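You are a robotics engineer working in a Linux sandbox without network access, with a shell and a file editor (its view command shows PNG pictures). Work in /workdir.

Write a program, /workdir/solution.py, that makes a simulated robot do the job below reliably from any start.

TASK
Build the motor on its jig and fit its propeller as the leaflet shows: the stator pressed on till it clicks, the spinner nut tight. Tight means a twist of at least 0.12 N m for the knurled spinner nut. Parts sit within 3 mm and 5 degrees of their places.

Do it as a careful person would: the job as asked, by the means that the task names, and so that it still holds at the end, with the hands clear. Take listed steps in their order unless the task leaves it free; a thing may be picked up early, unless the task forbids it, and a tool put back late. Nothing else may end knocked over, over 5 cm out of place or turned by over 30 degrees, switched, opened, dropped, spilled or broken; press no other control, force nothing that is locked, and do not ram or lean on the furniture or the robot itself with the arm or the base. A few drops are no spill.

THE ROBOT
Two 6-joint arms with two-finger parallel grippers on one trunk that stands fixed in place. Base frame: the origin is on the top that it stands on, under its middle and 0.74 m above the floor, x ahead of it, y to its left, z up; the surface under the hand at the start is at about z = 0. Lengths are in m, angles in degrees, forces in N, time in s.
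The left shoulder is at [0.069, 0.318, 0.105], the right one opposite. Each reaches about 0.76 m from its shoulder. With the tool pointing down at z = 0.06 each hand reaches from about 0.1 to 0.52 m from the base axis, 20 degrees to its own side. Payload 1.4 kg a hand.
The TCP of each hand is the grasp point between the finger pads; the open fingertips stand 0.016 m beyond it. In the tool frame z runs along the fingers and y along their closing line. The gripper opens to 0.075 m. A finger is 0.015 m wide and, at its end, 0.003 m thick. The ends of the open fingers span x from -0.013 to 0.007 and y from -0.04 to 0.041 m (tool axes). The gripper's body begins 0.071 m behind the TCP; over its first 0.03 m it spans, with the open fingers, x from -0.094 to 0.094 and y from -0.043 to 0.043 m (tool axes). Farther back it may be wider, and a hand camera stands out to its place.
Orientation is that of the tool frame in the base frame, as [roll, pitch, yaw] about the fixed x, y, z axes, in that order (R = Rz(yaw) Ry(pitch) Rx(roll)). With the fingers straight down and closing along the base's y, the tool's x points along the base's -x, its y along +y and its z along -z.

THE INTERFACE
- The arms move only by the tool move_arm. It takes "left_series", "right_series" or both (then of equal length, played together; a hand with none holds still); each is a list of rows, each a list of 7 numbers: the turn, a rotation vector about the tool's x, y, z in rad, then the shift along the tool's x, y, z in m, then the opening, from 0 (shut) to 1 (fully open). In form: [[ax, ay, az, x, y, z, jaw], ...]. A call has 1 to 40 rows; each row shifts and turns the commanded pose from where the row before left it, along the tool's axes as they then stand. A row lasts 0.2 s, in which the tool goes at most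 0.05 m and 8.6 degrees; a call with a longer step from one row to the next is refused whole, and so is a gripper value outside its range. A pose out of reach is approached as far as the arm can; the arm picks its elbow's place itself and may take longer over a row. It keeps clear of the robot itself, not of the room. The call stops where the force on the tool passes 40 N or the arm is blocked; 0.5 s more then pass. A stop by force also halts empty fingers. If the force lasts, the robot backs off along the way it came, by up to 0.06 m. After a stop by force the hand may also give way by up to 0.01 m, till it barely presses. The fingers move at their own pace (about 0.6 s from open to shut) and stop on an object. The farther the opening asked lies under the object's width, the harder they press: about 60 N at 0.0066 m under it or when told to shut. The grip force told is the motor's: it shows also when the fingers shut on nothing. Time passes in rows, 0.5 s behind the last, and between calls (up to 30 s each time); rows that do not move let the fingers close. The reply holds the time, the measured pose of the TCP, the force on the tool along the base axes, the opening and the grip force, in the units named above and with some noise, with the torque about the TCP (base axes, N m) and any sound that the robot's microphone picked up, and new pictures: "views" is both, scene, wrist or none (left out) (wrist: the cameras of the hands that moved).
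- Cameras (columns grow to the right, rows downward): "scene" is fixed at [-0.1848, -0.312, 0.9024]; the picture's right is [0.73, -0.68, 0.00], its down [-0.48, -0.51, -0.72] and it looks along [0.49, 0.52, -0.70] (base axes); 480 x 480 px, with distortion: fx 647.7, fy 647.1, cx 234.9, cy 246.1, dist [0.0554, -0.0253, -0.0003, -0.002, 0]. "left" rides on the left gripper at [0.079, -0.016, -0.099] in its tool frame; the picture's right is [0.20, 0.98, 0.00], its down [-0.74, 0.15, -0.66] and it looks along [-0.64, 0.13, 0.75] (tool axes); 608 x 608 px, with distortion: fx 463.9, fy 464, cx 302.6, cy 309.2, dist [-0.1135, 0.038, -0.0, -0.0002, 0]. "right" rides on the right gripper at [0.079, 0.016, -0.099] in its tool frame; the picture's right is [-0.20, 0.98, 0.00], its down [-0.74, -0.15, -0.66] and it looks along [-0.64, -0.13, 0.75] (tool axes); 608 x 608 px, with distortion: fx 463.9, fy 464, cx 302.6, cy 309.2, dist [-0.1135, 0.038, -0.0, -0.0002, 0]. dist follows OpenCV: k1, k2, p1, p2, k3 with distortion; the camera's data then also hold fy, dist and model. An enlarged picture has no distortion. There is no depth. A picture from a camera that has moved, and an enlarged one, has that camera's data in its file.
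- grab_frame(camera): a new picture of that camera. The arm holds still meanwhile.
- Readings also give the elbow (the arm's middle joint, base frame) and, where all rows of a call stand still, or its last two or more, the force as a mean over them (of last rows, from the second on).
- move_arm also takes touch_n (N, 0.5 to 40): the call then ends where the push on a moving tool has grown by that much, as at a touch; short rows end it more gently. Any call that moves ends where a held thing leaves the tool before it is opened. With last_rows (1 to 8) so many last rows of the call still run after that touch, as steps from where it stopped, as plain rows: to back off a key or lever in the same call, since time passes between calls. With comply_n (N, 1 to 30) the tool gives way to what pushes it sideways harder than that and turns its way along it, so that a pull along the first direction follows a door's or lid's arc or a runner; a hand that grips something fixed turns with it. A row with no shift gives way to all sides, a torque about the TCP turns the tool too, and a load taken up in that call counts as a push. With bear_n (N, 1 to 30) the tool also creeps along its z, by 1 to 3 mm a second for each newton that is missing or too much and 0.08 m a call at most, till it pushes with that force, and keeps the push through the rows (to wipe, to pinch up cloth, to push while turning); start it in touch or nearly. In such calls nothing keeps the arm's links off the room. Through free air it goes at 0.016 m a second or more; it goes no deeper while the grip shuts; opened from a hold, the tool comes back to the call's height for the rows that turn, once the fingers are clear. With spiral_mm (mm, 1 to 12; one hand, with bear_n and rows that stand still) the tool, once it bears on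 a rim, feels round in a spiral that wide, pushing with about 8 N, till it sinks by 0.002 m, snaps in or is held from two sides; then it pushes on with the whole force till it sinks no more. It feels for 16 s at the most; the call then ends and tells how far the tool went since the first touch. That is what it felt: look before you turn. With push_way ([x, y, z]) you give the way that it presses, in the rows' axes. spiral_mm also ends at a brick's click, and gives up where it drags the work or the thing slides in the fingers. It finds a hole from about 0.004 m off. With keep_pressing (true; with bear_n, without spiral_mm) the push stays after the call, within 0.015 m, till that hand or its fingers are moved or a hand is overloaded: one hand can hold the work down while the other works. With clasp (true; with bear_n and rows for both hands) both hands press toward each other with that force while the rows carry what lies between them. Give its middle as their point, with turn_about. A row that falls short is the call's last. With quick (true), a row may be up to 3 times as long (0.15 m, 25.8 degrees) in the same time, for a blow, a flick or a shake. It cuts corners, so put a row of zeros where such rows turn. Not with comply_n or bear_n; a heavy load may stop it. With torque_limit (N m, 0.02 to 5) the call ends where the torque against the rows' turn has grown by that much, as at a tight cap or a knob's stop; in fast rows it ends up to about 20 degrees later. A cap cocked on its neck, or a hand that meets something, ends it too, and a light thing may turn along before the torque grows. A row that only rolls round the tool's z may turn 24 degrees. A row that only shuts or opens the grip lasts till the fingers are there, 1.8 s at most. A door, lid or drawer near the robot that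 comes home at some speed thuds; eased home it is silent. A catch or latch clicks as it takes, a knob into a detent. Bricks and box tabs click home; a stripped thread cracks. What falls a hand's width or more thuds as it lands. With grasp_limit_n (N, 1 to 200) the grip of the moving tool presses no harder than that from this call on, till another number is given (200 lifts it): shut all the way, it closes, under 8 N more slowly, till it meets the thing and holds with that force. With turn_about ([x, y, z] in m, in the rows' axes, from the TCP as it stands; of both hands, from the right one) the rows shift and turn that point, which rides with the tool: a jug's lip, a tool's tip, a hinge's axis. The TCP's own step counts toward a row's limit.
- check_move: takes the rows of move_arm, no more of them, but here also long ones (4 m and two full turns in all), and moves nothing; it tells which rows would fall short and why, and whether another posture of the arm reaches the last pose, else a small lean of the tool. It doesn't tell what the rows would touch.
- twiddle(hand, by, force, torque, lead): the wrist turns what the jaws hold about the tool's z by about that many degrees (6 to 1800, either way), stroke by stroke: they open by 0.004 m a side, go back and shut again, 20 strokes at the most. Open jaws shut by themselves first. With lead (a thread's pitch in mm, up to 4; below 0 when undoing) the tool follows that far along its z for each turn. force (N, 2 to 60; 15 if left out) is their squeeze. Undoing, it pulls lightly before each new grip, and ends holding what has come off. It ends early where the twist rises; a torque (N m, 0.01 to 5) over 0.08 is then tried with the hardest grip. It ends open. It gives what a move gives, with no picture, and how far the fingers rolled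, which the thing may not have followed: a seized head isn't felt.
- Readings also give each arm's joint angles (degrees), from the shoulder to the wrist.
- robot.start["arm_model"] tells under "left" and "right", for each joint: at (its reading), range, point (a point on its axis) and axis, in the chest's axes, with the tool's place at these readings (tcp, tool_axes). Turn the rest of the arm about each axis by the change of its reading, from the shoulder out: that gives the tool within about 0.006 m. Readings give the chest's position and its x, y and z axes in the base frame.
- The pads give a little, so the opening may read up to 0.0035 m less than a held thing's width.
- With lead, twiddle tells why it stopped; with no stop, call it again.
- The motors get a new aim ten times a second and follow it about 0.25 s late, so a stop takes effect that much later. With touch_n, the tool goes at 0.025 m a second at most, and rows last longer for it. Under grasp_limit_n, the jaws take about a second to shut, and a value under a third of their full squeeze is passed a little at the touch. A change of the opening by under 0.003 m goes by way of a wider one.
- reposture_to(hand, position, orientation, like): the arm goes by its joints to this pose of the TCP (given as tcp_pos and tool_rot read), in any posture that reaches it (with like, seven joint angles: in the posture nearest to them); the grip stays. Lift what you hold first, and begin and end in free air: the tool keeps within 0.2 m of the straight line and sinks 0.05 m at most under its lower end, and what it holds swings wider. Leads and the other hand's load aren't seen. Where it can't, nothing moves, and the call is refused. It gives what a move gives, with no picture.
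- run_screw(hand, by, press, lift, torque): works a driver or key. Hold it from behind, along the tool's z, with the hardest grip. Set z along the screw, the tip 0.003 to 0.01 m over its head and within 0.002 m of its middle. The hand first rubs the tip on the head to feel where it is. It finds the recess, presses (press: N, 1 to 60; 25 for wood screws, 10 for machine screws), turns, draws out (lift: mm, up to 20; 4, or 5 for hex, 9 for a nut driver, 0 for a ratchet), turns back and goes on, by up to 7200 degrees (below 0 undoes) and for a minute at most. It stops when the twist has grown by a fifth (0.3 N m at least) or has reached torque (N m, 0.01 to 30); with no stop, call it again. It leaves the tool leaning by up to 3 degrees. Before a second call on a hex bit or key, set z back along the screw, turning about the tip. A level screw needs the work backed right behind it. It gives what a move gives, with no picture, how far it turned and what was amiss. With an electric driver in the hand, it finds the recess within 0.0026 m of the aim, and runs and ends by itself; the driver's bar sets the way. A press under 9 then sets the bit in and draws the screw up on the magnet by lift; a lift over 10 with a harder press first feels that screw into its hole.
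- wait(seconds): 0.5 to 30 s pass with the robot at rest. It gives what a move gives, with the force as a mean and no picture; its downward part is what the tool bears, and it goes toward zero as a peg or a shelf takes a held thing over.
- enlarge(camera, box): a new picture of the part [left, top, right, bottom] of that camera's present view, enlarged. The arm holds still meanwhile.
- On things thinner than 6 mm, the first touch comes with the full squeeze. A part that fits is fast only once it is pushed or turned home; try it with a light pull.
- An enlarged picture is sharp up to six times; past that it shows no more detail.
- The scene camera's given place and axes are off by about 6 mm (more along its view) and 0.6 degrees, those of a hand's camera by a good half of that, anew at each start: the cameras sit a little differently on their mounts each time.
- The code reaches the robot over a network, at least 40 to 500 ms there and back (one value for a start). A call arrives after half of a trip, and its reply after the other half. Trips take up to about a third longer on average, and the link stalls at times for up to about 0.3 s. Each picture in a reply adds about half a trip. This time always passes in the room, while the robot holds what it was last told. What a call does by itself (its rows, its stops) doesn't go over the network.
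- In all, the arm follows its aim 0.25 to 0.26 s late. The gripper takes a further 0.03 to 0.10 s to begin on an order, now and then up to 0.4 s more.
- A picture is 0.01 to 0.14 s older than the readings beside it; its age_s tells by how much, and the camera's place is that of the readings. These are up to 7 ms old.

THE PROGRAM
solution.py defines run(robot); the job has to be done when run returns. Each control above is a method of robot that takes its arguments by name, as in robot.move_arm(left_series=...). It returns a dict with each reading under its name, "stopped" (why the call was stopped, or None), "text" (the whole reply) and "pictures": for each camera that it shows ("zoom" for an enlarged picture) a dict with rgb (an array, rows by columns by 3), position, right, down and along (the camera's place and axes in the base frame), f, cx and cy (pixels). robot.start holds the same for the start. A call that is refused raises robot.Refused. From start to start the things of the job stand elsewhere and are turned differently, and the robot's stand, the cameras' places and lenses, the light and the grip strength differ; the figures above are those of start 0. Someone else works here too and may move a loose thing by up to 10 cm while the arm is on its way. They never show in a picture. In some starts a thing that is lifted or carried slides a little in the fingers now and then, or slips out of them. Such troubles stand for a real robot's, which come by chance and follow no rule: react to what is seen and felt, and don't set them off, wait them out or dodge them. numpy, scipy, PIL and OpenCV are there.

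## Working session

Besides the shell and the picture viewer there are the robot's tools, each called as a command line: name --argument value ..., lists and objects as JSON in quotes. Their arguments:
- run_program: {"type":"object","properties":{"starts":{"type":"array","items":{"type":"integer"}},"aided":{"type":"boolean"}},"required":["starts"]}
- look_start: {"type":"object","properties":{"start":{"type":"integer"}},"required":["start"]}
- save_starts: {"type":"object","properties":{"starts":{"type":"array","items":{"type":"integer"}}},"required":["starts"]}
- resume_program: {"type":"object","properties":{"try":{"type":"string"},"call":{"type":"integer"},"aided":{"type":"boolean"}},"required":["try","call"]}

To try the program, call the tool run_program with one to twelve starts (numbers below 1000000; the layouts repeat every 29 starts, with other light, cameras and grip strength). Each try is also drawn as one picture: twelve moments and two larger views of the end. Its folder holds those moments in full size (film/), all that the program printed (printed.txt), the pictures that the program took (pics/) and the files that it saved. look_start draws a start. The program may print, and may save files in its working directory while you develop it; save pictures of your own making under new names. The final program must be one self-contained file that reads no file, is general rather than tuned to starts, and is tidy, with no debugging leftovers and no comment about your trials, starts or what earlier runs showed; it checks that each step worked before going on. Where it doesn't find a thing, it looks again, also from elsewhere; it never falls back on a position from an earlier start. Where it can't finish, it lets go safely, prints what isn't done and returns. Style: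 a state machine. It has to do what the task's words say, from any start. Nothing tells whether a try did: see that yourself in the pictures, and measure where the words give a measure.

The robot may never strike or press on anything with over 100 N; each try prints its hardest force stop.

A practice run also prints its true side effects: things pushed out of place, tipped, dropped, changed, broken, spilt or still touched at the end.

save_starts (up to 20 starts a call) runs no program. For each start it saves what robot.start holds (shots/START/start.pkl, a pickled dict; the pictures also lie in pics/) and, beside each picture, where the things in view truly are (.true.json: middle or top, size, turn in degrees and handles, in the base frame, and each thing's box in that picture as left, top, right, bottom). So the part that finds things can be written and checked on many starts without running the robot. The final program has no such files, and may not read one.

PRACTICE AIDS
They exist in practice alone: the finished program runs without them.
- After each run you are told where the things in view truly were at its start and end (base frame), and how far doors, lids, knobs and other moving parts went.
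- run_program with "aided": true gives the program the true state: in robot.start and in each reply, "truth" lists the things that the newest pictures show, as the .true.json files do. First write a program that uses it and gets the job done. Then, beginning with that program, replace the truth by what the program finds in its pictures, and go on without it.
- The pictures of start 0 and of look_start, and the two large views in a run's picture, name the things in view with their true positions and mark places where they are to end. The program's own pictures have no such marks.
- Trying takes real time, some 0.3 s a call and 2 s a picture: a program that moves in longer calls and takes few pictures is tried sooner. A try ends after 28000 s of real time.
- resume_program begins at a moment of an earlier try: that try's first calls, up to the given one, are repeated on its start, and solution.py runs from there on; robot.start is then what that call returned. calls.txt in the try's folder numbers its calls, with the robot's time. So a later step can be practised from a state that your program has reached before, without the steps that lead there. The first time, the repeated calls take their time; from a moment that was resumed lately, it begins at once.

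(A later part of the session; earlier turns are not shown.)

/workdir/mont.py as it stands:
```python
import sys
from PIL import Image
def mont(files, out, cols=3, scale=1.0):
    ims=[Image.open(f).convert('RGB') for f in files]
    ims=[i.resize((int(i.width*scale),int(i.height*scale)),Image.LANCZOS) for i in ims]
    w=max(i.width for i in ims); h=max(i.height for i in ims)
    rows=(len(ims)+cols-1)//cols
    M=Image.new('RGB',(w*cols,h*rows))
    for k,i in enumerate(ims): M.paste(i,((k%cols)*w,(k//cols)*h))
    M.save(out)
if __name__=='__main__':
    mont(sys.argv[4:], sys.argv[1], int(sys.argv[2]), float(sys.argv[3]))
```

```bash
cd /workdir; for r in 042_start91 043_start97 043_start100; do echo "--- $r"; grep -n -B14 -A3 "did not close on the bearing" runs/$r/out.txt | grep -v -E "about|route" | cut -c1-190 | head -40; done
```

```text
--- 042_start91
191- 331.2    #92 brass spacer [329.8 -52.9  65.6] tilt [-23.2 -14.4] yaw -4.4 sup 0.49 moved [-0.8 -0.6  1.3]
192- 331.2 == FIND bearing
193- 331.2 == INSPECT bearing
194- 331.2    grasp by right direct True roll 13 lean 40 skew 6 slope 0 strip 1.5462944085500554
197- 335.6    #94 bearing [374.  252.1  15.8] tilt [-10.5 -34.5] yaw -5.8 sup 0.95 moved [-2.3 -3.3  1.8]
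198- 335.6    grasp by right direct True roll 13 lean 42 skew 3 slope 0 strip 1.5460016373351684
199- 335.6 == GRASP bearing
201- 341.3    #95 bearing [376.9 250.   16. ] tilt [-10.5 -34.6] yaw -5.8 sup 0.95 moved [ 2.8 -2.1  0.2]
202- 343.0    #96 bearing [375.4 250.2  16.9] tilt [-10.2 -34.5] yaw -5.7 sup 0.94 moved [-1.5  0.2  1. ]
203- 357.1    #97 bearing [376.2 249.9  16.3] tilt [-10.1 -34.5] yaw -5.6 sup 0.95 moved [ 0.7 -0.3 -0.6]
204- 358.1    #98 bearing [375.1 249.8  16.8] tilt [-10.1 -34.4] yaw -5.6 sup 0.94 moved [-1.1 -0.1  0.5]
205: 360.0 !! TROUBLE GRASP the fingers did not close on the bearing 
206- 360.0 == RECOVER bearing
207- 363.4 == FIND bearing
208- 363.4 == INSPECT bearing
--- 043_start97
191- 389.6 == INSPECT bearing
192- 389.6    grasp by right direct True roll 41 lean 9 skew 9 slope 0 strip 1.5762280493043719
195- 393.6    #86 bearing [366.2  60.7  16.5] tilt [-0.1 -0.1] yaw 0.0 sup 0.96 moved [-2.3 -2.5  2. ]
196- 393.6    grasp by right direct True roll 41 lean 9 skew 9 slope 0 strip 1.591280381198805
197- 393.6 == GRASP bearing
199- 400.1    #87 bearing [365.4  62.7  16.3] tilt [-0.2 -0.7] yaw -0.0 sup 0.97 moved [-0.8  2.  -0.2]
200- 402.0    #88 bearing [365.3  62.9  16.4] tilt [-0.2 -0.8] yaw 0.0 sup 0.98 moved [-0.1  0.1  0.1]
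201- 408.8    #89 bearing [367.   60.9  16.6] tilt [-0.3 -0.7] yaw -0.0 sup 0.97 moved [ 1.7 -2.   0.2]
202- 411.9    #90 bearing [367.4  60.8  16.6] tilt [-0.3 -0.7] yaw 0.0 sup 0.98 moved [ 0.3 -0.1 -0. ]
203- 413.9    closed [-0.4  0.6 17.5] w 17.9 56.4
204- 422.6    #91 bearing [367.3  60.9  16.3] tilt [-0.2 -0.6] yaw 0.0 sup 0.97 moved [-0.7  0.1 -0.3]
205: 424.6 !! TROUBLE GRASP the fingers did not close on the bearing 
206- 424.6 == RECOVER bearing
207- 427.7 == FIND bearing
208- 427.7 == INSPECT bearing
--- 043_start100
135- 252.9    #68 brass spacer [332.9  83.9  58.4] tilt [-0.1  0.8] yaw 45.2 sup 0.72 moved [-1.9  0.9 -0. ]
136- 252.9    #69 brass spacer [336.1  82.3  64.4] tilt [-35.5  17.8] yaw 49.1 sup 0.49 moved [ 1.3 -0.7  1. ]
137- 252.9 == FIND bearing
138- 252.9 == INSPECT bearing
139- 252.9    grasp by left direct True roll 58 lean 3 skew 3 slope 0 strip 0.8139253838383458
142- 257.4    #71 bearing [511.7 209.7  14.6] tilt [-0.  -0.3] yaw 0.0 sup 0.97 moved [-1.6  0.   2.3]
143- 257.4    grasp by left direct True roll 58 lean 3 skew 3 slope 0 strip 0.8084732859625847
144- 257.4 == GRASP bearing
146- 265.0    #72 bearing [511.4 209.7  13.6] tilt [-0.1 -0.4] yaw 0.0 sup 0.98 moved [-0.3 -0.  -1. ]
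147- 267.0    #73 bearing [511.3 207.8  14.3] tilt [-0.2 -0.4] yaw -0.0 sup 0.98 moved [-0.  -1.9  0.7]
148- 270.6    #74 bearing [511.  208.   14.2] tilt [-0.1 -0.3] yaw -0.0 sup 0.98 moved [-0.4  0.1 -0.1]
149: 272.9 !! TROUBLE GRASP the fingers did not close on the bearing 
150- 272.9 == RECOVER bearing
151- 276.2 == FIND bearing
152- 276.2 == INSPECT bearing
```

```bash
cd /workdir; cat src/d_arm.py
```

```text
# ---------------------------------------------------------------- the arms

FULL_OPENING = 0.075
FINGERTIP = 15.8 * MM
SAG = 0.01
OCTAHEDRON = np.vstack([np.eye(3), -np.eye(3)])


class Trouble(Exception):
    """A step did not work out."""


class Blocked(Trouble):
    """The robot kept an arm from coming too near to the robot itself."""


def tipped(point, axes):
    """The tool's pose with those axes and the fingertips at the point."""
    return pose(point - axes[:, 2] * FINGERTIP, axes)


def holding(hold, point, yaw, axis=UP):
    """The tool's pose, facing along yaw, that stands a part held at hold on the point."""
    axes = fingers_down(yaw)
    axes = turn_between(axes @ hold[:3, 2], axis) @ axes
    return pose(point - axes @ hold[:3, 3], axes)


def pinched(kind, hold):
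    """Where a part sits once the pads have centred it and set it square between them."""
    middle, axis = carry(hold, (0, 0, kind.tips + 0.003)), hold[:3, 2]
    turn = turn_between(axis, unit(axis * (1, 0, 1)))
    return pose(middle * (1, 0, 1), turn) @ shifted(hold, -middle)


def skew_of(hold):
    """The angle between the fingers and the axis of a part at that pose in the tool's frame."""
    return np.arccos(np.clip(-hold[2, 2], -1, 1))


def facing(tool):
    return np.arctan2(tool[1, 1], tool[0, 1]) - np.pi / 2


class Link:
    """The robot, with its newest readings and the sounds that it has heard."""

    def __init__(self, robot):
        self.robot, self.state, self.heard = robot, dict(robot.start), set()

    def call(self, control, **arguments):
        try:
            reply = getattr(self.robot, control)(**arguments)
        except self.robot.Refused as refusal:
            raise Trouble(f'{control} was refused: {refusal}') from refusal
        self.state.update(reply)
        self.heard.update(sound for sound in ('snap', 'crack') if sound in reply.get('text', ''))
        return reply


class Arm:
    """One arm with its camera.

    tool is the measured pose, corrected for the joints' offsets. aim is where the tool would be
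    if nothing were in its way: the joints are soft, so it presses with about 1 N for each
    millimetre that the aim lies beyond what it touches.
    """

    def __init__(self, link, side):
        self.link, self.side, self.outward = link, side, 1 if side == 'left' else -1
        self.base = np.array([0.06, 0.3 * self.outward, 0.105])
        self.opening = min(self.reading('grip_width'), FULL_OPENING)
        self.offsets = np.zeros(6)
        self.lens = View(link.call('grab_frame', camera=side)['pictures'][side])
        self.mount = inverse(self.read_pose()) @ self.lens.frame
        self.aim, self.parked = self.tool, False
        self.held, self.hold = None, None

    def reading(self, name):
        return self.link.state[f'{self.side}_{name}']

    def read_pose(self):
        return pose(self.reading('tcp_pos'), Rotation.from_euler('xyz', self.reading('tool_rot'), degrees=True).as_matrix())

    def corrected(self, read):
        return from_polar(self.base, to_polar(self.base, read) + self.offsets)

    def polar(self, tool):
        """The polar pose that the motors read when the tool is there."""
        return to_polar(self.base, tool) - self.offsets

    @property
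    def tool(self):
        return self.corrected(self.read_pose())

    def azimuth(self, point):
        return np.arctan2(point[1] - self.base[1], point[0] - self.base[0])

    def slack(self, tool):
        return polar_slack(self.polar(tool))

    def raised(self, azimuth, lean=32 * DEG, roll=0.0):
        """A pose with the upper arm nearly upright and the hand high and close in."""
        joints = (azimuth, -10 * DEG, 108 * DEG - lean, 82 * DEG, 0.0, roll)
        return from_polar(self.base, joints_polar(joints) + self.offsets)

    def grips(self, kind):
        return 0.93 * kind.width - 0.004 < self.reading('grip_width') < kind.width + 0.002

    # -- the room that it takes

    def hand(self, tool):
        """Groups of points on the hand and on what it holds."""
        opening = self.held.width if self.held else self.opening
        groups = [carry(tool, points) for points in hand_sections(round(opening / MM))]
        return groups + [carry(tool @ self.hold, self.held.skin)] if self.held else groups

    def lowest(self, tool):
        return np.vstack(self.hand(tool))[:, 2].min()

    def limbs(self, tool):
        """The shoulder, the elbow, and groups of points on the wrist and the forearm."""
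        polar = to_polar(self.base, tool)
        out, lift, pitch = level_way(polar[0]), polar_joints(polar)[0][1], polar[3]
        shoulder = self.base + SHOULDER_OUT * out
        elbow = shoulder + UPPER_ARM * (np.sin(lift) * out + np.cos(lift) * UP)
        wrist = self.base + (polar[1] - WRIST_LINK * np.sin(pitch)) * out + (polar[2] - WRIST_LINK * np.cos(pitch)) * UP
        housing = carry(from_polar(self.base, polar * (1, 1, 1, 1, 1, 0)), WRIST_HOUSING)
        return shoulder, elbow, [housing, (np.linspace(elbow, wrist, 4)[:, None] + 0.035 * OCTAHEDRON).reshape(-1, 3)]

    def upper_arm(self, tool):
        shoulder, elbow, _ = self.limbs(tool)
        return Hull((np.array([shoulder - UP * 0.1, shoulder, elbow])[:, None] + 0.055 * OCTAHEDRON).reshape(-1, 3) / MM)

    def gap_to_itself(self, tool):
        """How far the hand is from the arm's own pedestal and upper arm, going by what the motors read."""
        read = from_polar(self.base, self.polar(tool))
        hand, (shoulder, elbow, _) = np.vstack(self.hand(read)), self.limbs(read)
        gaps = [solid.gap(hand - self.base * (1, 1, 0)).min() for solid in PEDESTAL]
        return min(*gaps, distance_to_line(hand, shoulder, elbow).min() - 0.034)

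    def solids(self, tool):
        return [Hull(points / MM) for points in self.hand(tool) + self.limbs(tool)[2]] + [self.upper_arm(tool)]

    # -- moving

    def play(self, rows, **options):
        """Gives whether the torque limit ended the move; any other stop is trouble."""
        rows = [[*map(float, row), float(self.opening / FULL_OPENING)] for row in rows]
        for first in range(0, len(rows), 40):
            reply = self.link.call('move_arm', **{f'{self.side}_series': rows[first:first + 40]}, **options)
            stopped = reply['stopped']
            blocked = 'would meet' in reply['text'] and np.linalg.norm(self.tool[:3, 3] - self.aim[:3, 3]) > 0.008
            if stopped or blocked:
                self.aim = shifted(self.tool, -UP * SAG)
            if stopped and 'torque_limit' in options and 'torque' in stopped:
                return True
            if stopped:
                raise Trouble(f'the {self.side} arm was stopped: {stopped}')
            if blocked:
                raise Blocked(f'the {self.side} arm has come too near to the robot itself')
        return False

    def way(self, start, goal, stride):
        """Poses that lead from start to goal, sweeping about the arm's base, a row's step apart."""
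        ends = to_polar(self.base, start), to_polar(self.base, goal)
        trial = [from_polar(self.base, polar) for polar in np.linspace(*ends, 7)]
        steps = [inverse(a) @ b for a, b in zip(trial, trial[1:])]
        count = 6 * max(max(np.linalg.norm(step[:3, 3]) / stride, np.linalg.norm(spin_vector(step[:3, :3])) / (7.5 * DEG))
                        for step in steps)
        return [from_polar(self.base, polar) for polar in np.linspace(*ends, int(count) + 2)[1:]]

    def follow(self, *legs, **options):
        """Lead the aim through legs of (goal, stride)."""
        poses = [self.aim]
        for goal, stride in legs:
            poses += self.way(poses[-1], goal, stride)
        read = [from_polar(self.base, self.polar(there)) for there in poses]
        steps = [inverse(a) @ b for a, b in zip(read, read[1:])]
        self.aim, self.parked = poses[-1], False
        return self.play([[*spin_vector(step[:3, :3]), *step[:3, 3]] for step in steps], **options)

    def move(self, *goals, stride=0.035):
        """Go through the goals in free air, making up for where the tool has come to rest."""
        self.aim = self.tool
        self.follow(*((goal, stride) for goal in goals))

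    def settle(self, goal, stride=0.035):
        self.move(goal, stride=stride)
        self.move(goal, stride=stride)

    def push(self, *shifts, stride=0.0017):
        self.follow(*((shifted(self.aim, shift), stride) for shift in np.cumsum(shifts, axis=0)))

    def relax(self):
        self.follow((self.tool, 0.005))

    def ease(self):
        """After a descent, take the weight off the joints' friction, so that a jolt won't let the tool sink."""
        self.push(UP * 0.004 * apart(self.tool[:3, 3], self.base), stride=0.005)

    def tap(self, shift, lift, drop, twist=0.0):
        """Rise, shift and come down, always from the same side so that the joints' friction repeats."""
        aside = 0.004 * level_way(self.azimuth(self.aim[:3, 3]) + np.pi / 2)
        top = shifted(swung(self.aim, self.aim[:3, 3], UP * twist), shift * (1, 1, 0) + UP * lift)
        self.follow((shifted(self.aim, 0.7 * lift * UP), 0.01), (shifted(top, aside), 0.01), (shifted(top, aside), 0.01),
                    (top, 0.002), (shifted(top, -drop * UP), 0.0017))

    def lower_to(self, point, tolerance, normal):
        """Work the tool down onto the point against the joints' friction, or as far as it goes without pressing.

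        The tolerance counts along the normal.
        """
        for _ in range(8):
            miss = point - self.tool[:3, 3]
            aside, rise = np.hypot(miss[0], miss[1]) > 0.002, miss @ normal / normal[2]
            if not aside and abs(rise) < tolerance:
                return
            if np.linalg.norm(self.tool[:3, 3] - self.aim[:3, 3]) > 0.012:
                break
            if aside or rise > 0:
                self.tap(miss, 0.009, 0.0085 - miss[2])
            else:
                self.push(UP * rise * (0.7 if rise < -0.002 else 1.0), stride=0.002)
        self.relax()

    def lift(self):
        """Raise what has been gripped; gives whether it came along."""
        clear = self.tool[2, 3] + 0.005
        self.move(shifted(self.tool, UP * 0.018), stride=0.005)
        if self.tool[2, 3] < clear:
            self.push(UP * 0.007, stride=0.005)
        return self.tool[2, 3] > clear

    def touch_down(self):
        """Sink till something carries the hand's load."""
        start, bottom = self.tool, self.lowest(self.tool)
        for depth in np.arange(min(bottom, 0.016), bottom + 0.02, 0.004):
            self.follow((shifted(start, -UP * depth), 0.002))
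            if self.tool[2, 3] - self.aim[2, 3] > 0.004:
                break

    def set_jaws(self, opening):
        self.opening = float(np.clip(opening, 0, FULL_OPENING))
        self.play([np.zeros(6)])

    # -- looking

    def screens(self):
        return [(gripper(round(self.reading('grip_width') / MM)), self.tool)]

    def look(self):
        return View(self.link.call('grab_frame', camera=self.side)['pictures'][self.side], self.tool @ self.mount)

    def look_at(self, point, radius):
        """An enlarged picture that takes in a ball of that radius about the point."""
        self.lens.frame, size = self.tool @ self.mount, self.lens.size
        half = np.clip(radius * self.lens.scale(point), size / 11, size / 2)
        middle = np.clip(self.lens.project(point), half, size - half)
        box = [int(edge) for edge in (*(middle - half), *(middle + half))]
        return View(self.link.call('enlarge', camera=self.side, box=box)['pictures']['zoom'], self.lens.frame)

    def calibrate_camera(self):
        """Find where the camera sits on the hand from its view of the open fingertips."""
        self.set_jaws(FULL_OPENING)
        tips = [carry(self.tool, (-0.003, side * FULL_OPENING / 2, 0.008)) for side in (-1, 1)]
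        views = [self.look_at(tip, 0.017) for tip in tips]
        for view in views:
            view.frame = self.mount
        shape, depths = fingertips(), np.arange(-14, 15) * 0.7 * MM
        found = scan(views[0], shape, [pose()], lattice(0.011, 0.5 * MM, depths), grain=0.4 * MM)[0]
        ray = unit(carry(found, (0, -FULL_OPENING / 2, 0.014)) - self.mount[:3, 3])
        found = scan(views[1], shape, [found], np.outer(np.arange(-80, 81) * 0.25 * MM, ray), grain=0.4 * MM)[0]
        found, support, _ = fit(views, shape, found, (0.005,) * 3 + (0.002,) * 3, reach=0.8 * MM, prior=pose())
        if support > 0.5:
            self.mount = inverse(found) @ self.mount
        return support > 0.5


def calibrate_arms(arms, looks, jig):
    """Set the arms' offsets so that all looks of (arm, read pose, jig in the tool's frame) agree on one level jig."""
    usual = np.array([1.5 * DEG, 5 * MM, 5 * MM, 3 * DEG, 2.5 * DEG, 3 * DEG])

    def misses(values):
        for arm, offsets in zip(arms, values[3:].reshape(-1, 6)):
            arm.offsets = offsets * usual
        out = [values[3:]]
        for arm, read, seen in looks:
            frame, far = arm.corrected(read) @ seen, (np.linalg.norm(seen[:3, 3] - arm.mount[:3, 3]) / 0.25) ** 2
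            out += [(frame[:3, 3] - (*values[:2], 0)) / (1.2 * MM * far), frame[:2, 2] / (0.25 * DEG * far),
                    [wrap(heading(frame) - values[2], np.pi / 2) / (0.4 * DEG * far)]]
        return np.concatenate(out)

    start = np.concatenate([jig[:2, 3], [heading(jig)], *(arm.offsets / usual for arm in arms)])
    best = least_squares(misses, start, loss='soft_l1', f_scale=2.0).x
    misses(best)
    return upright(*best[:2], 0, best[2])
```

```bash
cd /workdir; cat src/c_shapes.py
```

```text
# ---------------------------------------------------------------- the gripper

def fingertips():
    """The outline of the fully open fingertips, in the tool's frame."""
    shape = Shape(0.4)
    for side in (-1, 1):
        inward = np.array([0.0, -side, 0.0])
        for start, end, outward, weight in (
                ((4.25, 0.0, 14.7), (-4.05, 0.0, 14.7), inward, 2),
                ((-7.05, 0.0, 13.06), (-20.98, 0.05, -2.3), inward, 1),
                ((5.57, 3.18, 12.7), (5.5, 6.06, -3.3), -inward, 1),
                ((5.05, 0.15, 14.7), (5.05, 0.75, 14.7), UP, 5),
                ((5.25, 1.3, 15.2), (5.25, 1.9, 15.2), UP, 5)):
            ends = [(x, side * (37.5 + y), z) for x, y, z in (start, end)]
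            shape.line(*ends, -LIGHT, outward, weight)
    return shape


@lru_cache(maxsize=None)
def gripper(opening):
    """What the fingers, so many millimetres apart, and the palm hide from the hand's camera."""
    shape = Shape(1.0).solid(block((-100, 30), (-100, 100), (-110, -64)))
    tip = [(6, -0.3, 15.8), (-6, -0.3, 15.8), (6, 3.5, 15.8), (-6, 3.5, 15.8)]
    knee = [(7.5, -0.3, -12), (-29, -0.3, -12), (7.5, 8.5, -12), (-29, 8.5, -12)]
    root = [(13, 0, -66), (-64, 0, -66), (13, 30, -66), (-64, 30, -66)]
    for side in (-1, 1):
        for corners in (tip + knee, knee + root):
            shape.solid(Hull([(x, side * (opening / 2 + y), z) for x, y, z in corners]))
    return shape


@lru_cache(maxsize=None)
def hand_sections(opening):
    """Points on the fingertips, fingers, palm, camera and gripper body, in the tool's frame."""
    def fingers(*layers):
        return [(x, side * (opening / 2 + y), z) for z, back, front, thickness in layers
                for x in np.linspace(back, front, 3) for y in (0, thickness) for side in (-1, 1)]

    sections = (fingers((16, -6, 6, 3.5), (2, -17, 7, 6), (-12, -29, 7.5, 8.5)),
                fingers((-12, -29, 7.5, 8.5), (-32, -55, 9, 12), (-52, -92, 10, 16), (-66, -94, 10, 16)),
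                [*product((-90, -44, 2), (-43, 0, 43), (-68, -88)), *product((-95,), (-20, 20), (-110,))],
                [*product((70, 100), (-30, 0, 30), (-92, -121)), *product((0, 35), (-14, 14), (-102, -124))],
                np.vstack([ring(32, z, 6) - (44, 0, 0) for z in (-90, -130, -166)]))
    return [np.array(list(points)) * MM for points in sections]


WRIST_HOUSING = np.array([(x, y, z - 166) for x in (-78, -143) for z, y, _ in ring(33, 0, 8)]) * MM

# The room about an arm's plate and first joint that the robot keeps the hand out of.
PEDESTAL = (block((-45, 48), (-117, 117), (0, 63)), Barrel(70, 0, 157))


# ---------------------------------------------------------------- the parts, each with z = 0 at its underside

def turned(angle, x, y, z):
    c, s = np.cos(angle * DEG), np.sin(angle * DEG)
    return c * x - s * y, s * x + c * y, z


def square(half):
    return [(half, -half), (half, half), (-half, half), (-half, -half)]


def jig_shape():
    shape = Shape(2.5, 90).outline(square(59.7), 6.6, -LIGHT, side=FAR).flank((42, 10), (42, 32), YELLOW)
    shape.circle(42.0, 34.0, YELLOW, side=FAR).circle(42.1, 34.6, LIGHT, side=NEAR, weight=0.5)
    shape.circle(42.0, 8.0, LIGHT, side=NEAR)
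    for at in square(49.5):
        shape.circle(3.86, 8.4, LIGHT, at)
    for angle in range(0, 360, 90):
        shape.flank((2.1, 36), (2.1, 41), -YELLOW, turned(angle, 33, 0, 0)[:2])
    shape.band('cream', 0.8, 22, 35).band('cream', 0.8, 37, 35).band('black', 0.35, 53, 7).band('mat', 0.3, 95, 0)
    shape.patches('black', 0.55, [*ring(62, 7, 4, 45), *ring(66, 7, 4, 33), *ring(66, 7, 4, 57)])
    return shape.solid(Barrel(41.5, 8, 33.5), block((-59, 59), (-59, 59), (0, 7)))


def foot_shape(rim=ANY, holes=True):
    shape = Shape(1.5, 90).circle(12.47, 27.65).circle(9.71, 27.05).flank((12.47, 14), (12.47, 26))
    shape.circle(14.5, 11.1, side=FAR).flank((14.5, 5), (14.5, 9))
    for angle in range(0, 360, 90):
        hole = turned(angle, 33, 0, 0)[:2]
        if holes:
            shape.circle(2.32, 4, ANY, hole, weight=2)
        shape.circle(6.35, 4, rim, hole, (angle - 85, angle + 85)).circle(21.94, 4, rim, arc=(angle + 22, angle + 68))
        shape.line(turned(angle, 22, -6.5, 4), turned(angle, 33, -6.5, 4), rim)
        shape.line(turned(angle, 33, 6.5, 4), turned(angle, 22, 6.5, 4), rim)
    shape.band('steel', 0.7, 18, 4).band('mat', 0.5, 46, 0)
    shape.patches('steel', 0.7, ring(27, 4, 4)).patches('mat', 0.5, ring(33, 0, 4, 45))
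    shape.solid(block((-38, 38), (-6, 6), (0, 3.6)), block((-6, 6), (-38, 38), (0, 3.6)))
    return shape.solid(Barrel(12.1, 0, 27.4, 10.2), Barrel(14.1, 0, 10.8, 10.2), Barrel(21.5, 0, 3.6))


def seat_shape():
    """The jig with the foot on it."""
    return jig_shape().include(foot_shape(-YELLOW, holes=False), 35)


def bearing_shape():
    shape = Shape(0.6).circle(7.94, 5.85, WARM).circle(5.37, 5.85, -WARM)
    shape.circle(9.14, 6.25, side=FAR).circle(9.42, 0.58, side=NEAR).flank((9.42, 0.6), (9.42, 5.4))
    return shape.band('seal', 0.5, 6.7, 6).band('mat', 0.2, 32, -5).solid(Barrel(9.2, 0, 5.6, 3.8))


def spacer_shape():
    shape = Shape(0.6).circle(9.39, 7.61, YELLOW, side=FAR).circle(9.39, 0.3, YELLOW, side=NEAR)
    shape.circle(6.49, 7.61, side=NEAR).flank((9.29, 0.6), (9.29, 7.3), YELLOW)
    return shape.band('brass', 0.5, 7.8, 8).band('backdrop', 0.5, 16, 4).band('mat', 0.2, 32, -5).solid(Barrel(9.1, 0, 7.4, 6.7))


def stator_shape():
    shape = Shape(1.0, 30).circle(14.75, 14, weight=0.5).circle(12.85, 13.95).circle(12.85, 0.45, side=FAR)
    for angle in range(0, 360, 30):
        shape.line(turned(angle, 22.3, -4, 12.26), turned(angle, 22.3, 4, 12.26), side=NEAR)
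        shape.line(turned(angle, 20.5, -3, 13.75), turned(angle, 20.5, 3, 13.75), WARM)
        shape.line(turned(angle, 14.95, 2.5, 13.75), turned(angle, 14.95, -2.5, 13.75), WARM)
    shape.band('copper', 0.5, 17.8, 14).band('mat', 0.3, 32, 0)
    return shape.solid(Barrel(20.0, 0, 13.5, 13.2), Barrel(21.9, 1, 12, 13.2))


def bell_shape():
    shape = Shape(1.5, 60).circle(27, 31, side=FAR).circle(27, 19.4, side=NEAR).flank((27, 4), (27, 30))
    shape.circle(11.06, 34.8).flank((3.1, 37), (3.1, 53), WARM, weight=2)
    for angle in range(0, 360, 60):
        shape.circle(4.94, 31, ANY, turned(angle, 17.6, 0, 0)[:2])
    shape.band('teal', 0.7, 24.5, 31).band('mat', 0.2, 40, 0)
    return shape.solid(Barrel(26.6, 3, 30.5), Barrel(10.6, 30, 34.4), Barrel(2.6, 33, 54))


# Along a blade: distance from the hub's middle, half the chord, and rise of the high edge.
BLADE = ((14, 5.9, 3.5), (48, 12.4, 4.0), (80, 10.7, 2.5), (107, 7.9, 1.26), (118, 6.2, 0.9), (127, 2.0, 0.3))


def blade_edges():
    return [[(end * side * half, end * out, 5 - side * rise) for out, half, rise in BLADE] for end in (-1, 1) for side in (-1, 1)]


def hub_shape():
    """The propeller, as it is measured from close by."""
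    shape = Shape(0.6).circle(11.0, 9.9, side=NEAR).circle(3.33, 9.6)
    for arc in ((-45, 45), (135, 225)):
        shape.circle(11.0, 9.7, -LIGHT, arc=arc, side=FAR).circle(10.85, 0.0, -LIGHT, arc=arc, side=NEAR)
    return shape.solid(Barrel(10.5, 0, 9.5, 3.7))


def propeller_shape():
    shape, edges = Shape(2.5, 180).include(hub_shape(), 0), np.array(blade_edges())
    for edge in edges:
        for start, end in zip(edge, edge[1:-1]):
            shape.line(start, end, -LIGHT if abs(end[1]) < 110 else ANY, np.array([np.sign(end[0]), 0.0, 0.0]))
    for end in (-1, 1):
        shape.line((-7, end * 107, 5), (7, end * 107, 5), -LIGHT, np.array([0.0, end, 0.0]), weight=3)
    shape.band('black', 0.7, 7.5, 10).band('mat', 0.3, 55, -10)
    shape.patches('black', 0.85, [(0, y, 5) for y in (-95, -75, -50, -25, 25, 50, 75, 95)])
    shape.patches('mat', 0.5, list(product((-22, 22), (-95, -60, 60, 95), (5,))))
    return shape.patches('cream', 0.0, [(0, y, 5) for y in (-120, -112, 112, 120)])


def blades_shape():
    """What the propeller hides."""
    edges = np.array(blade_edges())
    return hub_shape().solid(*(Hull(blade[:, k:k + 2].reshape(-1, 3) * (1.15, 1, 1))
                               for blade in (edges[:2], edges[2:]) for k in range(len(BLADE) - 1)))


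def washer_shape():
    shape = Shape(0.6).circle(10.98, 4.65, WARM, side=FAR).circle(10.98, 0.37, WARM, side=NEAR)
    shape.circle(3.23, 4.65, side=NEAR).flank((10.9, 0.6), (10.9, 4.4), WARM)
    return shape.band('red', 0.7, 7, 5).band('mat', 0.2, 32, -5).solid(Barrel(10.6, 0, 4.5, 3.7))


def nut_shape():
    shape = Shape(0.8).circle(11, 12).circle(11, 0.0, side=NEAR).circle(10.4, 0.0, side=FAR).circle(3.3, 0.0)
    shape.flank((11, 1), (11, 11)).flank((11, 12), (7.6, 20.5)).flank((7.6, 20.5), (2.0, 26.0)).circle(2.0, 26.3)
    shape.band('steel', 0.7, 6, 12).band('mat', 0.75, 24, 8).band('mat', 0.6, 32, 8)
    cone = Hull(np.vstack([ring(10.6, 11.5, 16), ring(7.2, 20.3, 16), ring(1.6, 25.8, 16)]))
    return shape.solid(Barrel(10.5, -0.1, 11.5), cone)


def profile_shape():
    """The jig with the whole motor on it, as seen from the side."""
    shape = Shape(1.5).flank((42, 10), (42, 32)).circle(42, 8, LIGHT, side=NEAR, weight=0.5)
    shape.flank((27, 43), (27, 66), weight=2).flank((11, 82), (11, 98), weight=2)
    for radius, height, weight in ((42, 34.6, 0.3), (27, 56.4, 0.5), (11, 82, 1), (11, 87, 1)):
        shape.circle(radius, height, side=NEAR, weight=weight)
    return shape.solid(Barrel(41.5, 8, 34), Barrel(26.6, 41, 67.5))


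LEANING, LYING = 8 * DEG, 60 * DEG


class Kind:
    """A kind of part. It is described in millimetres and degrees.

    level: about where its underside lies before it is used.
    width, tips: what the fingers span, and the range of heights over its underside at which they may end.
    mouth, catch: the height of its underside as it meets the motor, and how much lower it is surely on its way.
    lean: how far the hand may lean while fitting it.
    tilts: about how far it may itself lean when it lies against something or has fallen over.
    clear, blur: the share of its edges that a picture must show, and how far its height may still be misjudged.
    shape, outline, cover: how it looks from close by and from afar, and what it hides.
    """

    def __init__(self, name, shape, radius, height, level=0, width=0, tips=(0, 0), mouth=0, catch=0, lean=0,
                 tilts=(), clear=0.5, blur=1.5, outline=None, cover=None):
        self.name, self.shape, self.outline, self.cover = name, shape, outline or shape, cover or shape
        self.radius, self.height, self.level = radius * MM, height * MM, level * MM
        self.width, self.tips, self.leeway = width * MM, np.mean(tips) * MM, np.ptp(tips) / 2 * MM
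        self.mouth, self.catch = mouth * MM, catch * MM
        self.lean, self.tilts, self.clear, self.blur = lean * DEG, np.array(tilts) * DEG, clear, blur * MM
        self.skin = np.vstack([ring(radius, 0, 6), ring(radius, height, 6)]) * MM

    def askew(self, view, guess, spread, slack, screens):
        """Fits of the part as it may lean against something, or lie on its side on the bench."""
        for lean in self.tilts:
            if lean < LYING:
                yield locate_leaning(view, self.shape, guess, self.height / 2, lean, spread, slack, screens)
            elif guess[2, 3] < self.height and unit(view.eye - guess[:3, 3])[2] > 0.7:
                yield locate_lying(view, self.shape, guess, self.height / 2, lean, spread, screens)


JIG = Kind('jig', jig_shape(), 70, 43, clear=0.4)
SEAT = Kind('jig with the foot', seat_shape(), 56, 63, clear=0.3)
PROFILE = Kind('motor', profile_shape(), 44, 104, clear=0.4)
FOOT = Kind('motor foot', foot_shape(), 39.5, 28, width=25, tips=(12, 20), mouth=43, catch=3, lean=15, tilts=[12])
BEARING = Kind('bearing', bearing_shape(), 9.5, 6, level=10, width=19, tips=(1.7, 3.7), mouth=63, catch=1, lean=9,
               tilts=[16, 32, 46])
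SPACER = Kind('brass spacer', spacer_shape(), 9.5, 8, level=10, width=19, tips=(2.2, 5.6), mouth=63, catch=1.3, lean=9,
              tilts=[16, 32, 46])
STATOR = Kind('stator', stator_shape(), 23, 14, width=45, tips=(0, 7), mouth=62.5, catch=1.5, lean=12, tilts=[12])
BELL = Kind('rotor bell', bell_shape(), 27, 54.5, width=54, tips=(12, 22), mouth=63, catch=8, lean=15, tilts=[15],
            clear=0.42)
PROPELLER = Kind('propeller', hub_shape(), 11, 10, level=12, width=22, tips=(0, 7), mouth=91.5, catch=4.5, lean=18,
                 blur=4.0, outline=propeller_shape(), cover=blades_shape())
WASHER = Kind('red washer', washer_shape(), 11, 5, level=10, width=22, tips=(0, 2.8), mouth=91.5, catch=3, lean=12,
              tilts=[16, 32, 46])
NUT = Kind('spinner nut', nut_shape(), 11, 26, width=22, tips=(2.5, 9.5), mouth=91.5, lean=12, tilts=[90, 112],
           clear=0.62)
PROPELLER.skin = np.vstack([PROPELLER.skin, np.reshape(blade_edges(), (-1, 3)) * MM])
PARTS = (FOOT, BEARING, SPACER, STATOR, BELL, PROPELLER, WASHER, NUT)
RINGS = (BEARING, SPACER, WASHER)

# The leaflet's steps, each with the height of the part's underside when it is home.
STEPS = ((FOOT, 0.035), (BEARING, 0.043), (SPACER, 0.049), (BEARING, 0.057), (STATOR, 0.046),
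         (BELL, 0.037), (PROPELLER, 0.072), (WASHER, 0.082), (NUT, 0.087))
```

```bash
cd /workdir; sed -n 146,175p runs/043_start100/out.txt | grep -v -E "about|route" | cut -c1-160; echo; sed -n 203,232p runs/043_start97/out.txt | grep -v -E "about|route" | cut -c1-160; echo; sed -n 205,230p runs/042_start91/out.txt | grep -v -E "about|route" | cut -c1-160; python3 mont.py m.png 3 0.8 runs/043_start100/s07{3,4,6}.jpg runs/043_start97/s09{0,1,3}.jpg; ls runs/043_start100; grep -h "closed" runs/04[23]*/out.txt | awk '{for(i=1;i<=NF;i++) if($i=="w") print $(i+1)}' | sort -n | awk '$1<20' | uniq -c
```

```text
 265.0    #72 bearing [511.4 209.7  13.6] tilt [-0.1 -0.4] yaw 0.0 sup 0.98 moved [-0.3 -0.  -1. ]
 267.0    #73 bearing [511.3 207.8  14.3] tilt [-0.2 -0.4] yaw -0.0 sup 0.98 moved [-0.  -1.9  0.7]
 270.6    #74 bearing [511.  208.   14.2] tilt [-0.1 -0.3] yaw -0.0 sup 0.98 moved [-0.4  0.1 -0.1]
 272.9 !! TROUBLE GRASP the fingers did not close on the bearing 
 272.9 == RECOVER bearing
 276.2 == FIND bearing
 276.2 == INSPECT bearing
 276.2    grasp by left direct True roll -114 lean 0 skew 0 slope 0 strip 0.8084732859625847
 279.0    #76 bearing [510.9 209.7  15.2] tilt [-0.3 -0.4] yaw -0.0 sup 0.98 moved [-0.9 -1.   2.5]
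 279.0    grasp by left direct True roll -116 lean 0 skew 0 slope 0 strip 0.787341035804268
 279.0 == GRASP bearing
 289.6    #77 bearing [510.  207.9  13.7] tilt [-0.3 -0.5] yaw -0.0 sup 0.99 moved [-1.  -1.8 -1.5]
 291.6    #78 bearing [510.1 206.8  14. ] tilt [-0.4 -0.5] yaw -0.0 sup 0.98 moved [ 0.1 -1.1  0.3]
 292.9    #79 bearing [510.  207.3  14.7] tilt [-0.4 -0.6] yaw -0.0 sup 0.98 moved [-0.1  0.5  0.7]
 295.4    closed [ 0.5 -0.5 17.6] w 17.4 51.5
 296.8    #80 bearing [506.8 207.7  26. ] tilt [ 0.4 -0.8] yaw -0.0 sup 0.97 moved [-0.1  0.  -0.1]
 296.8 == FIT bearing
 302.9    #81 bearing [334.8  83.9  76.6] tilt [ 0.  -0.2] yaw 88.9 sup 0.95 moved [-0.1  0.1  0.2]
 302.9    #82 jig with the foot [335.3  82.9   0.1] tilt [-0.3 -0.2] yaw 45.2 sup 0.78 moved [ 0.3 -0.5  0.7]
 302.9 REL bearing [ 0.9  0.9 76.4] [ 0.3 -0.2] yaw 43.7 hold [ 0.5 -0.1 17.5] [-0.7  0.1] lag [0.2 0.8 0. ] F [1.8, -2.4, 1.2]
 308.6    #83 bearing [334.2  80.6  68.4] tilt [-0.6  0.2] yaw 88.7 sup 0.96 moved [ 0.  0. -0.]
 308.6    #84 jig with the foot [335.   82.6  -0. ] tilt [-0.3 -0.2] yaw 45.2 sup 0.76 moved [-0.3 -0.3 -0.1]
 308.6 REL bearing [-1.6 -0.9 68.4] [0.  0.5] yaw 43.4 hold [ 0.5 -0.1 17.5] [-0.7 -0. ] lag [-0.9 -1.5  2.7] F [1.4, -1.8, 0.2]
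 313.2    #85 bearing [334.9  80.7  63.3] tilt [-1.2  0.5] yaw 88.7 sup 0.95 moved [ 0.1 -0.  -0.1]
 313.2    #86 jig with the foot [335.5  82.9  -0.2] tilt [-0.4 -0.2] yaw 45.3 sup 0.74 moved [ 0.4  0.3 -0.2]
 313.2 REL bearing [-1.6 -1.4 63.6] [-0.1  1.1] yaw 43.4 hold [ 0.5 -0.1 17.6] [-0.6 -0.1] lag [-0.8 -2.8  8.2] F [2.5, -2.2, 3.2]

 413.9    closed [-0.4  0.6 17.5] w 17.9 56.4
 422.6    #91 bearing [367.3  60.9  16.3] tilt [-0.2 -0.6] yaw 0.0 sup 0.97 moved [-0.7  0.1 -0.3]
 424.6 !! TROUBLE GRASP the fingers did not close on the bearing 
 424.6 == RECOVER bearing
 427.7 == FIND bearing
 427.7 == INSPECT bearing
 427.7    grasp by left direct False roll -51 lean 0 skew 0 slope 0 strip 1.591280381198805
 438.5    #93 bearing [367.6  62.1  13. ] tilt [-0.2 -0.2] yaw 0.0 sup 0.98 moved [-1.  -0.4  1.9]
 438.5    grasp by left direct False roll -52 lean 0 skew 0 slope 0 strip 1.568479913996184
 438.5 == GRASP bearing
 446.9    #94 bearing [366.2  60.9  13.5] tilt [ 0.  -0.4] yaw 0.0 sup 0.99 moved [-1.4 -1.3  0.5]
 448.9    #95 bearing [366.   60.7  13.4] tilt [ 0.1 -0.4] yaw 0.0 sup 0.98 moved [-0.2 -0.2 -0.1]
 455.4    #96 bearing [366.2  60.1  13.8] tilt [-0.2 -0.4] yaw -0.0 sup 0.98 moved [ 0.1 -0.6  0.4]
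 457.4    closed [-1.5  0.1 17.8] w 17.7 56.8
 458.8    #97 bearing [365.2  61.8  27.3] tilt [-0.3 -0.8] yaw -0.0 sup 0.94 moved [0.  0.9 0. ]
 458.8 == RELAY bearing
 463.6    #98 bearing [239.5  20.9  75.2] tilt [0.4 0.2] yaw 33.1 sup 0.91 moved [ 0. -0. -0.]
 466.4    reply left stopped in row 1 (left hand): the held thing left the tool; the commanded pose is now the measured one F [-0.1  0.7 -0.4] T [-0.03, 0.02, -
 466.4 !! TROUBLE RELAY the left arm was stopped: stopped in row 1 (left hand): the held thing left the tool; the commanded pose is now the measured one 
 466.4 == RECOVER bearing
 469.8 == FIND bearing
 472.8 == FIND bearing
 472.8 == INSPECT bearing

 360.0 !! TROUBLE GRASP the fingers did not close on the bearing 
 360.0 == RECOVER bearing
 363.4 == FIND bearing
 363.4 == INSPECT bearing
 363.4    grasp by left direct False roll 82 lean 39 skew 0 slope 0 strip 1.5460016373351684
 374.8    #100 bearing [363.2 248.    9.8] tilt [-3.9 -3.3] yaw -0.1 sup 0.81 moved [ 0.7  0.9 -2.1]
 374.8    grasp by left direct False roll 98 lean 0 skew 5 slope 0 strip 1.5458558769974078
 374.8 == GRASP bearing
 378.3    #101 bearing [363.7 252.4  10.9] tilt [-10.1 -33.3] yaw 0.8 sup 0.97 moved [0.5 4.4 1.1]
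 381.4    #102 bearing [364.  252.4  10.2] tilt [-10.  -33.3] yaw 0.9 sup 0.98 moved [ 0.3 -0.1 -0.6]
 389.7    #103 bearing [363.9 250.6  10.4] tilt [-10.3 -33.3] yaw 0.7 sup 0.98 moved [-0.1 -1.8  0.2]
 391.6    closed [-1.5  0.  15.7] w 18.2 50.0
 393.0    #104 bearing [360.6 250.8  23.7] tilt [-12.  -32.1] yaw 6.8 sup 0.93 moved [ 0.8 -0.2  0.9]
 395.1 == RELAY bearing
 405.5    #105 bearing [201.  -43.6  82.7] tilt [ 2.5 10.6] yaw 156.3 sup 0.89 moved [-0. -0.  0.]
 415.6 == INSPECT bearing
 415.6    grasp by right direct True roll 0 lean 0 skew 0 slope 0 strip None
 428.6    #107 bearing [197.6 -45.5   1.1] tilt [ 0.  -0.8] yaw 0.0 sup 0.93 moved [-0.6  1.6 -3.4]
calls.txt
film
film.png
out.txt
pics
printed.txt
s001.jpg
s002.jpg
s003.jpg
s004.jpg
s005.jpg
s006.jpg
s007.jpg
s008.jpg
s009.jpg
s010.jpg
s011.jpg
s012.jpg
s013.jpg
s014.jpg
s015.jpg
s016.jpg
s017.jpg
s018.jpg
s019.jpg
s020.jpg
s021.jpg
s022.jpg
s023.jpg
s024.jpg
s025.jpg
s026.jpg
s027.jpg
s028.jpg
s029.jpg
s030.jpg
s031.jpg
s031.pkl
s032.jpg
s033.jpg
s034.jpg
s035.jpg
s036.jpg
s037.jpg
s038.jpg
s039.jpg
s040.jpg
s041.jpg
s042.jpg
s043.jpg
s044.jpg
s045.jpg
s046.jpg
s047.jpg
s048.jpg
s049.jpg
s050.jpg
s050.pkl
s051.jpg
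s051.pkl
s052.jpg
s052.pkl
s053.jpg
s054.jpg
s055.jpg
s056.jpg
s057.jpg
s058.jpg
s059.jpg
s060.jpg
s061.jpg
s062.jpg
s063.jpg
s064.jpg
s065.jpg
s066.jpg
s067.jpg
s068.jpg
s069.jpg
s069.pkl
s070.jpg
s071.jpg
s072.jpg
s073.jpg
s074.jpg
s075.jpg
s076.jpg
s077.jpg
s078.jpg
s079.jpg
s080.jpg
s081.jpg
s082.jpg
s083.jpg
s084.jpg
s085.jpg
s086.jpg
s087.jpg
s088.jpg
s089.jpg
s090.jpg
s091.jpg
s092.jpg
s093.jpg
s094.jpg
s095.jpg
s096.jpg
s097.jpg
s098.jpg
s099.jpg
s100.jpg
s101.jpg
s102.jpg
s103.jpg
s104.jpg
s105.jpg
s106.jpg
s107.jpg
s108.jpg
s109.jpg
s110.jpg
s110.pkl
s111.jpg
s111.pkl
s112.jpg
s112.pkl
s113.jpg
s114.jpg
s115.jpg
s116.jpg
s117.jpg
s118.jpg
s119.jpg
s120.jpg
s121.jpg
s122.jpg
s123.jpg
s124.jpg
s125.jpg
s126.jpg
s127.jpg
s128.jpg
s129.jpg
s130.jpg
s130.pkl
s131.jpg
s131.pkl
s132.jpg
s132.pkl
s133.jpg
s133.pkl
s134.jpg
s135.jpg
s136.jpg
s137.jpg
s138.jpg
s139.jpg
s140.jpg
s141.jpg
s142.jpg
s143.jpg
s144.jpg
s145.jpg
s146.jpg
s147.jpg
s148.jpg
s149.jpg
s150.jpg
s151.jpg
s152.jpg
s153.jpg
s154.jpg
s155.jpg
s156.jpg
s156.pkl
s157.jpg
s157.pkl
s158.jpg
s158.pkl
s159.jpg
s160.jpg
s161.jpg
s162.jpg
s163.jpg
s164.jpg
s165.jpg
s166.jpg
s167.jpg
s168.jpg
s169.jpg
s170.jpg
s171.jpg
s172.jpg
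s173.jpg
s174.jpg
s175.jpg
s176.jpg
s177.jpg
s178.jpg
s179.jpg
s180.jpg
s180.pkl
s181.jpg
s181.pkl
s182.jpg
s183.jpg
s184.jpg
s185.jpg
s186.jpg
s187.jpg
s188.jpg
s189.jpg
s190.jpg
s191.jpg
s192.jpg
s193.jpg
s194.jpg
s195.jpg
s196.jpg
s197.jpg
s198.jpg
s199.jpg
s200.jpg
s201.jpg
s202.jpg
s203.jpg
s204.jpg
s205.jpg
s205.pkl
s206.jpg
s207.jpg
s208.jpg
s209.jpg
s210.jpg
s211.jpg
s212.jpg
s213.jpg
s214.jpg
s215.jpg
s216.jpg
s217.jpg
s218.jpg
s219.jpg
s220.jpg
s221.jpg
s222.jpg
s223.jpg
s224.jpg
s225.jpg
s226.jpg
s227.jpg
s228.jpg
s229.jpg
s230.jpg
s231.jpg
s232.jpg
s233.jpg
s234.jpg
s235.jpg
s236.jpg
s237.jpg
s238.jpg
s239.jpg
s240.jpg
s241.jpg
s242.jpg
s243.jpg
s244.jpg
s245.jpg
s246.jpg
s247.jpg
s248.jpg
s249.jpg
s250.jpg
s251.jpg
s252.jpg
s253.jpg
s254.jpg
s255.jpg
s256.jpg
s257.jpg
s258.jpg
s259.jpg
s260.jpg
s261.jpg
s262.jpg
s263.jpg
s264.jpg
s265.jpg
s266.jpg
s267.jpg
s268.jpg
s269.jpg
s270.jpg
s271.jpg
s272.jpg
s273.jpg
s274.jpg
solution.py
      2 17.0
      3 17.1
      5 17.2
      6 17.3
     15 17.4
     10 17.5
     15 17.6
     14 17.7
      3 17.8
      4 17.9
      2 18.0
      1 18.2
      1 19.4
      1 19.5
      1 19.6
      1 19.7
      4 19.8
     12 19.9
```

View /workdir/m.png

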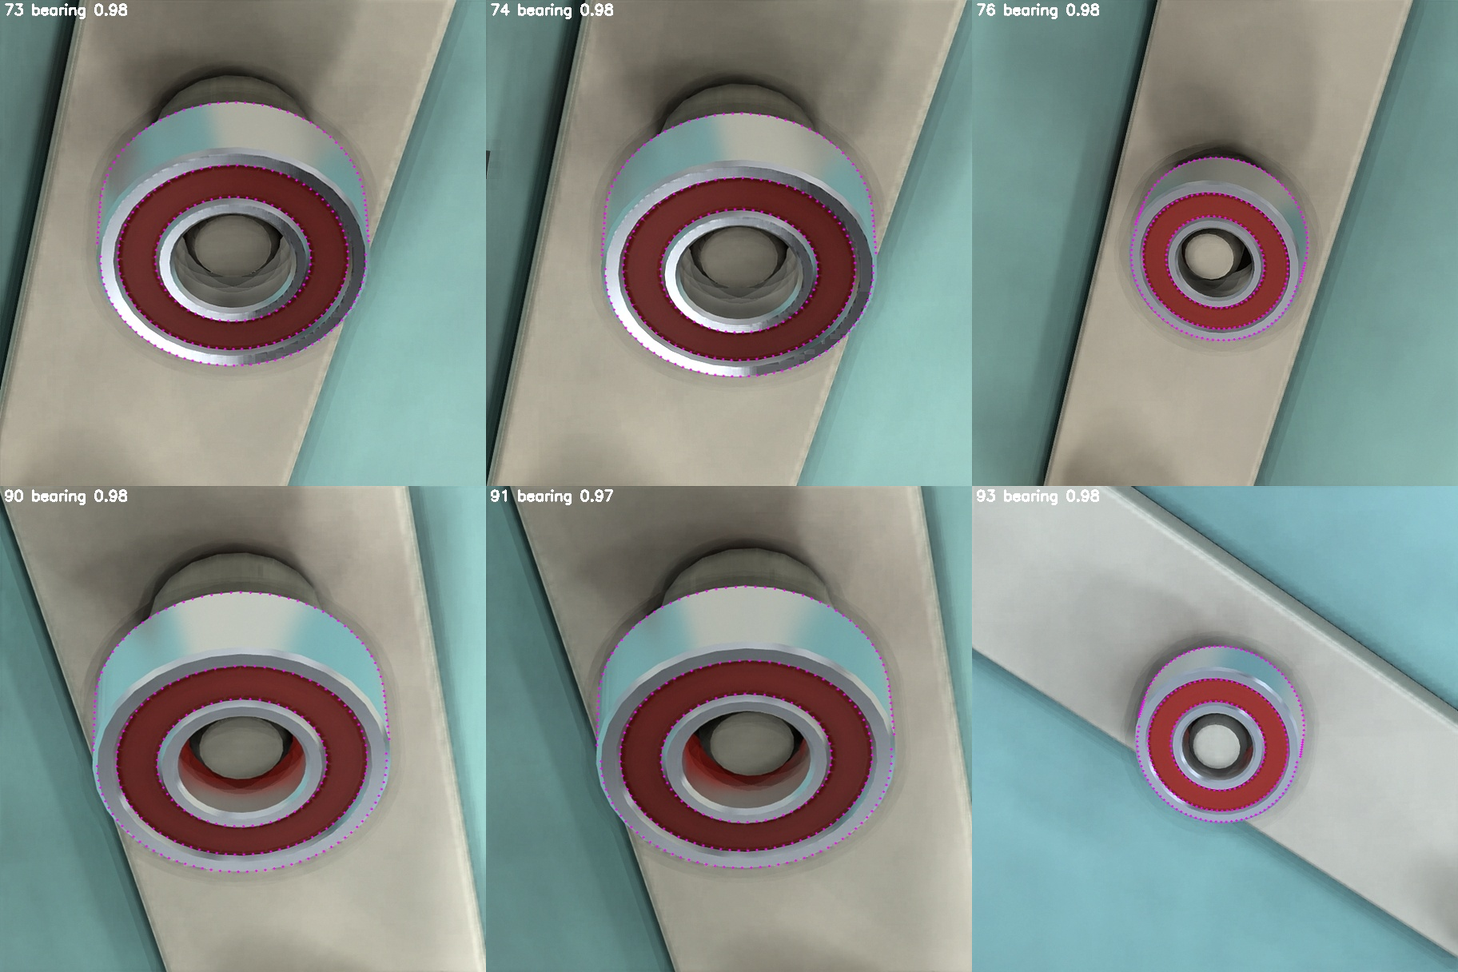

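```bash
cd /workdir; head -5 runs/043_start100/calls.txt | cut -c1-200; awk '$0 ~ /27[0-4]\./' runs/043_start100/calls.txt | cut -c1-220 | head
```

```text
1 0.1 s grab_frame
2 0.3 s grab_frame
3 2.8 s move_arm
4 3.6 s move_arm
5 4.5 s move_arm
193 270.6 s move_arm
194 270.7 s enlarge
195 271.8 s move_arm
196 272.9 s move_arm
197 273.9 s move_arm
198 274.9 s move_arm
```

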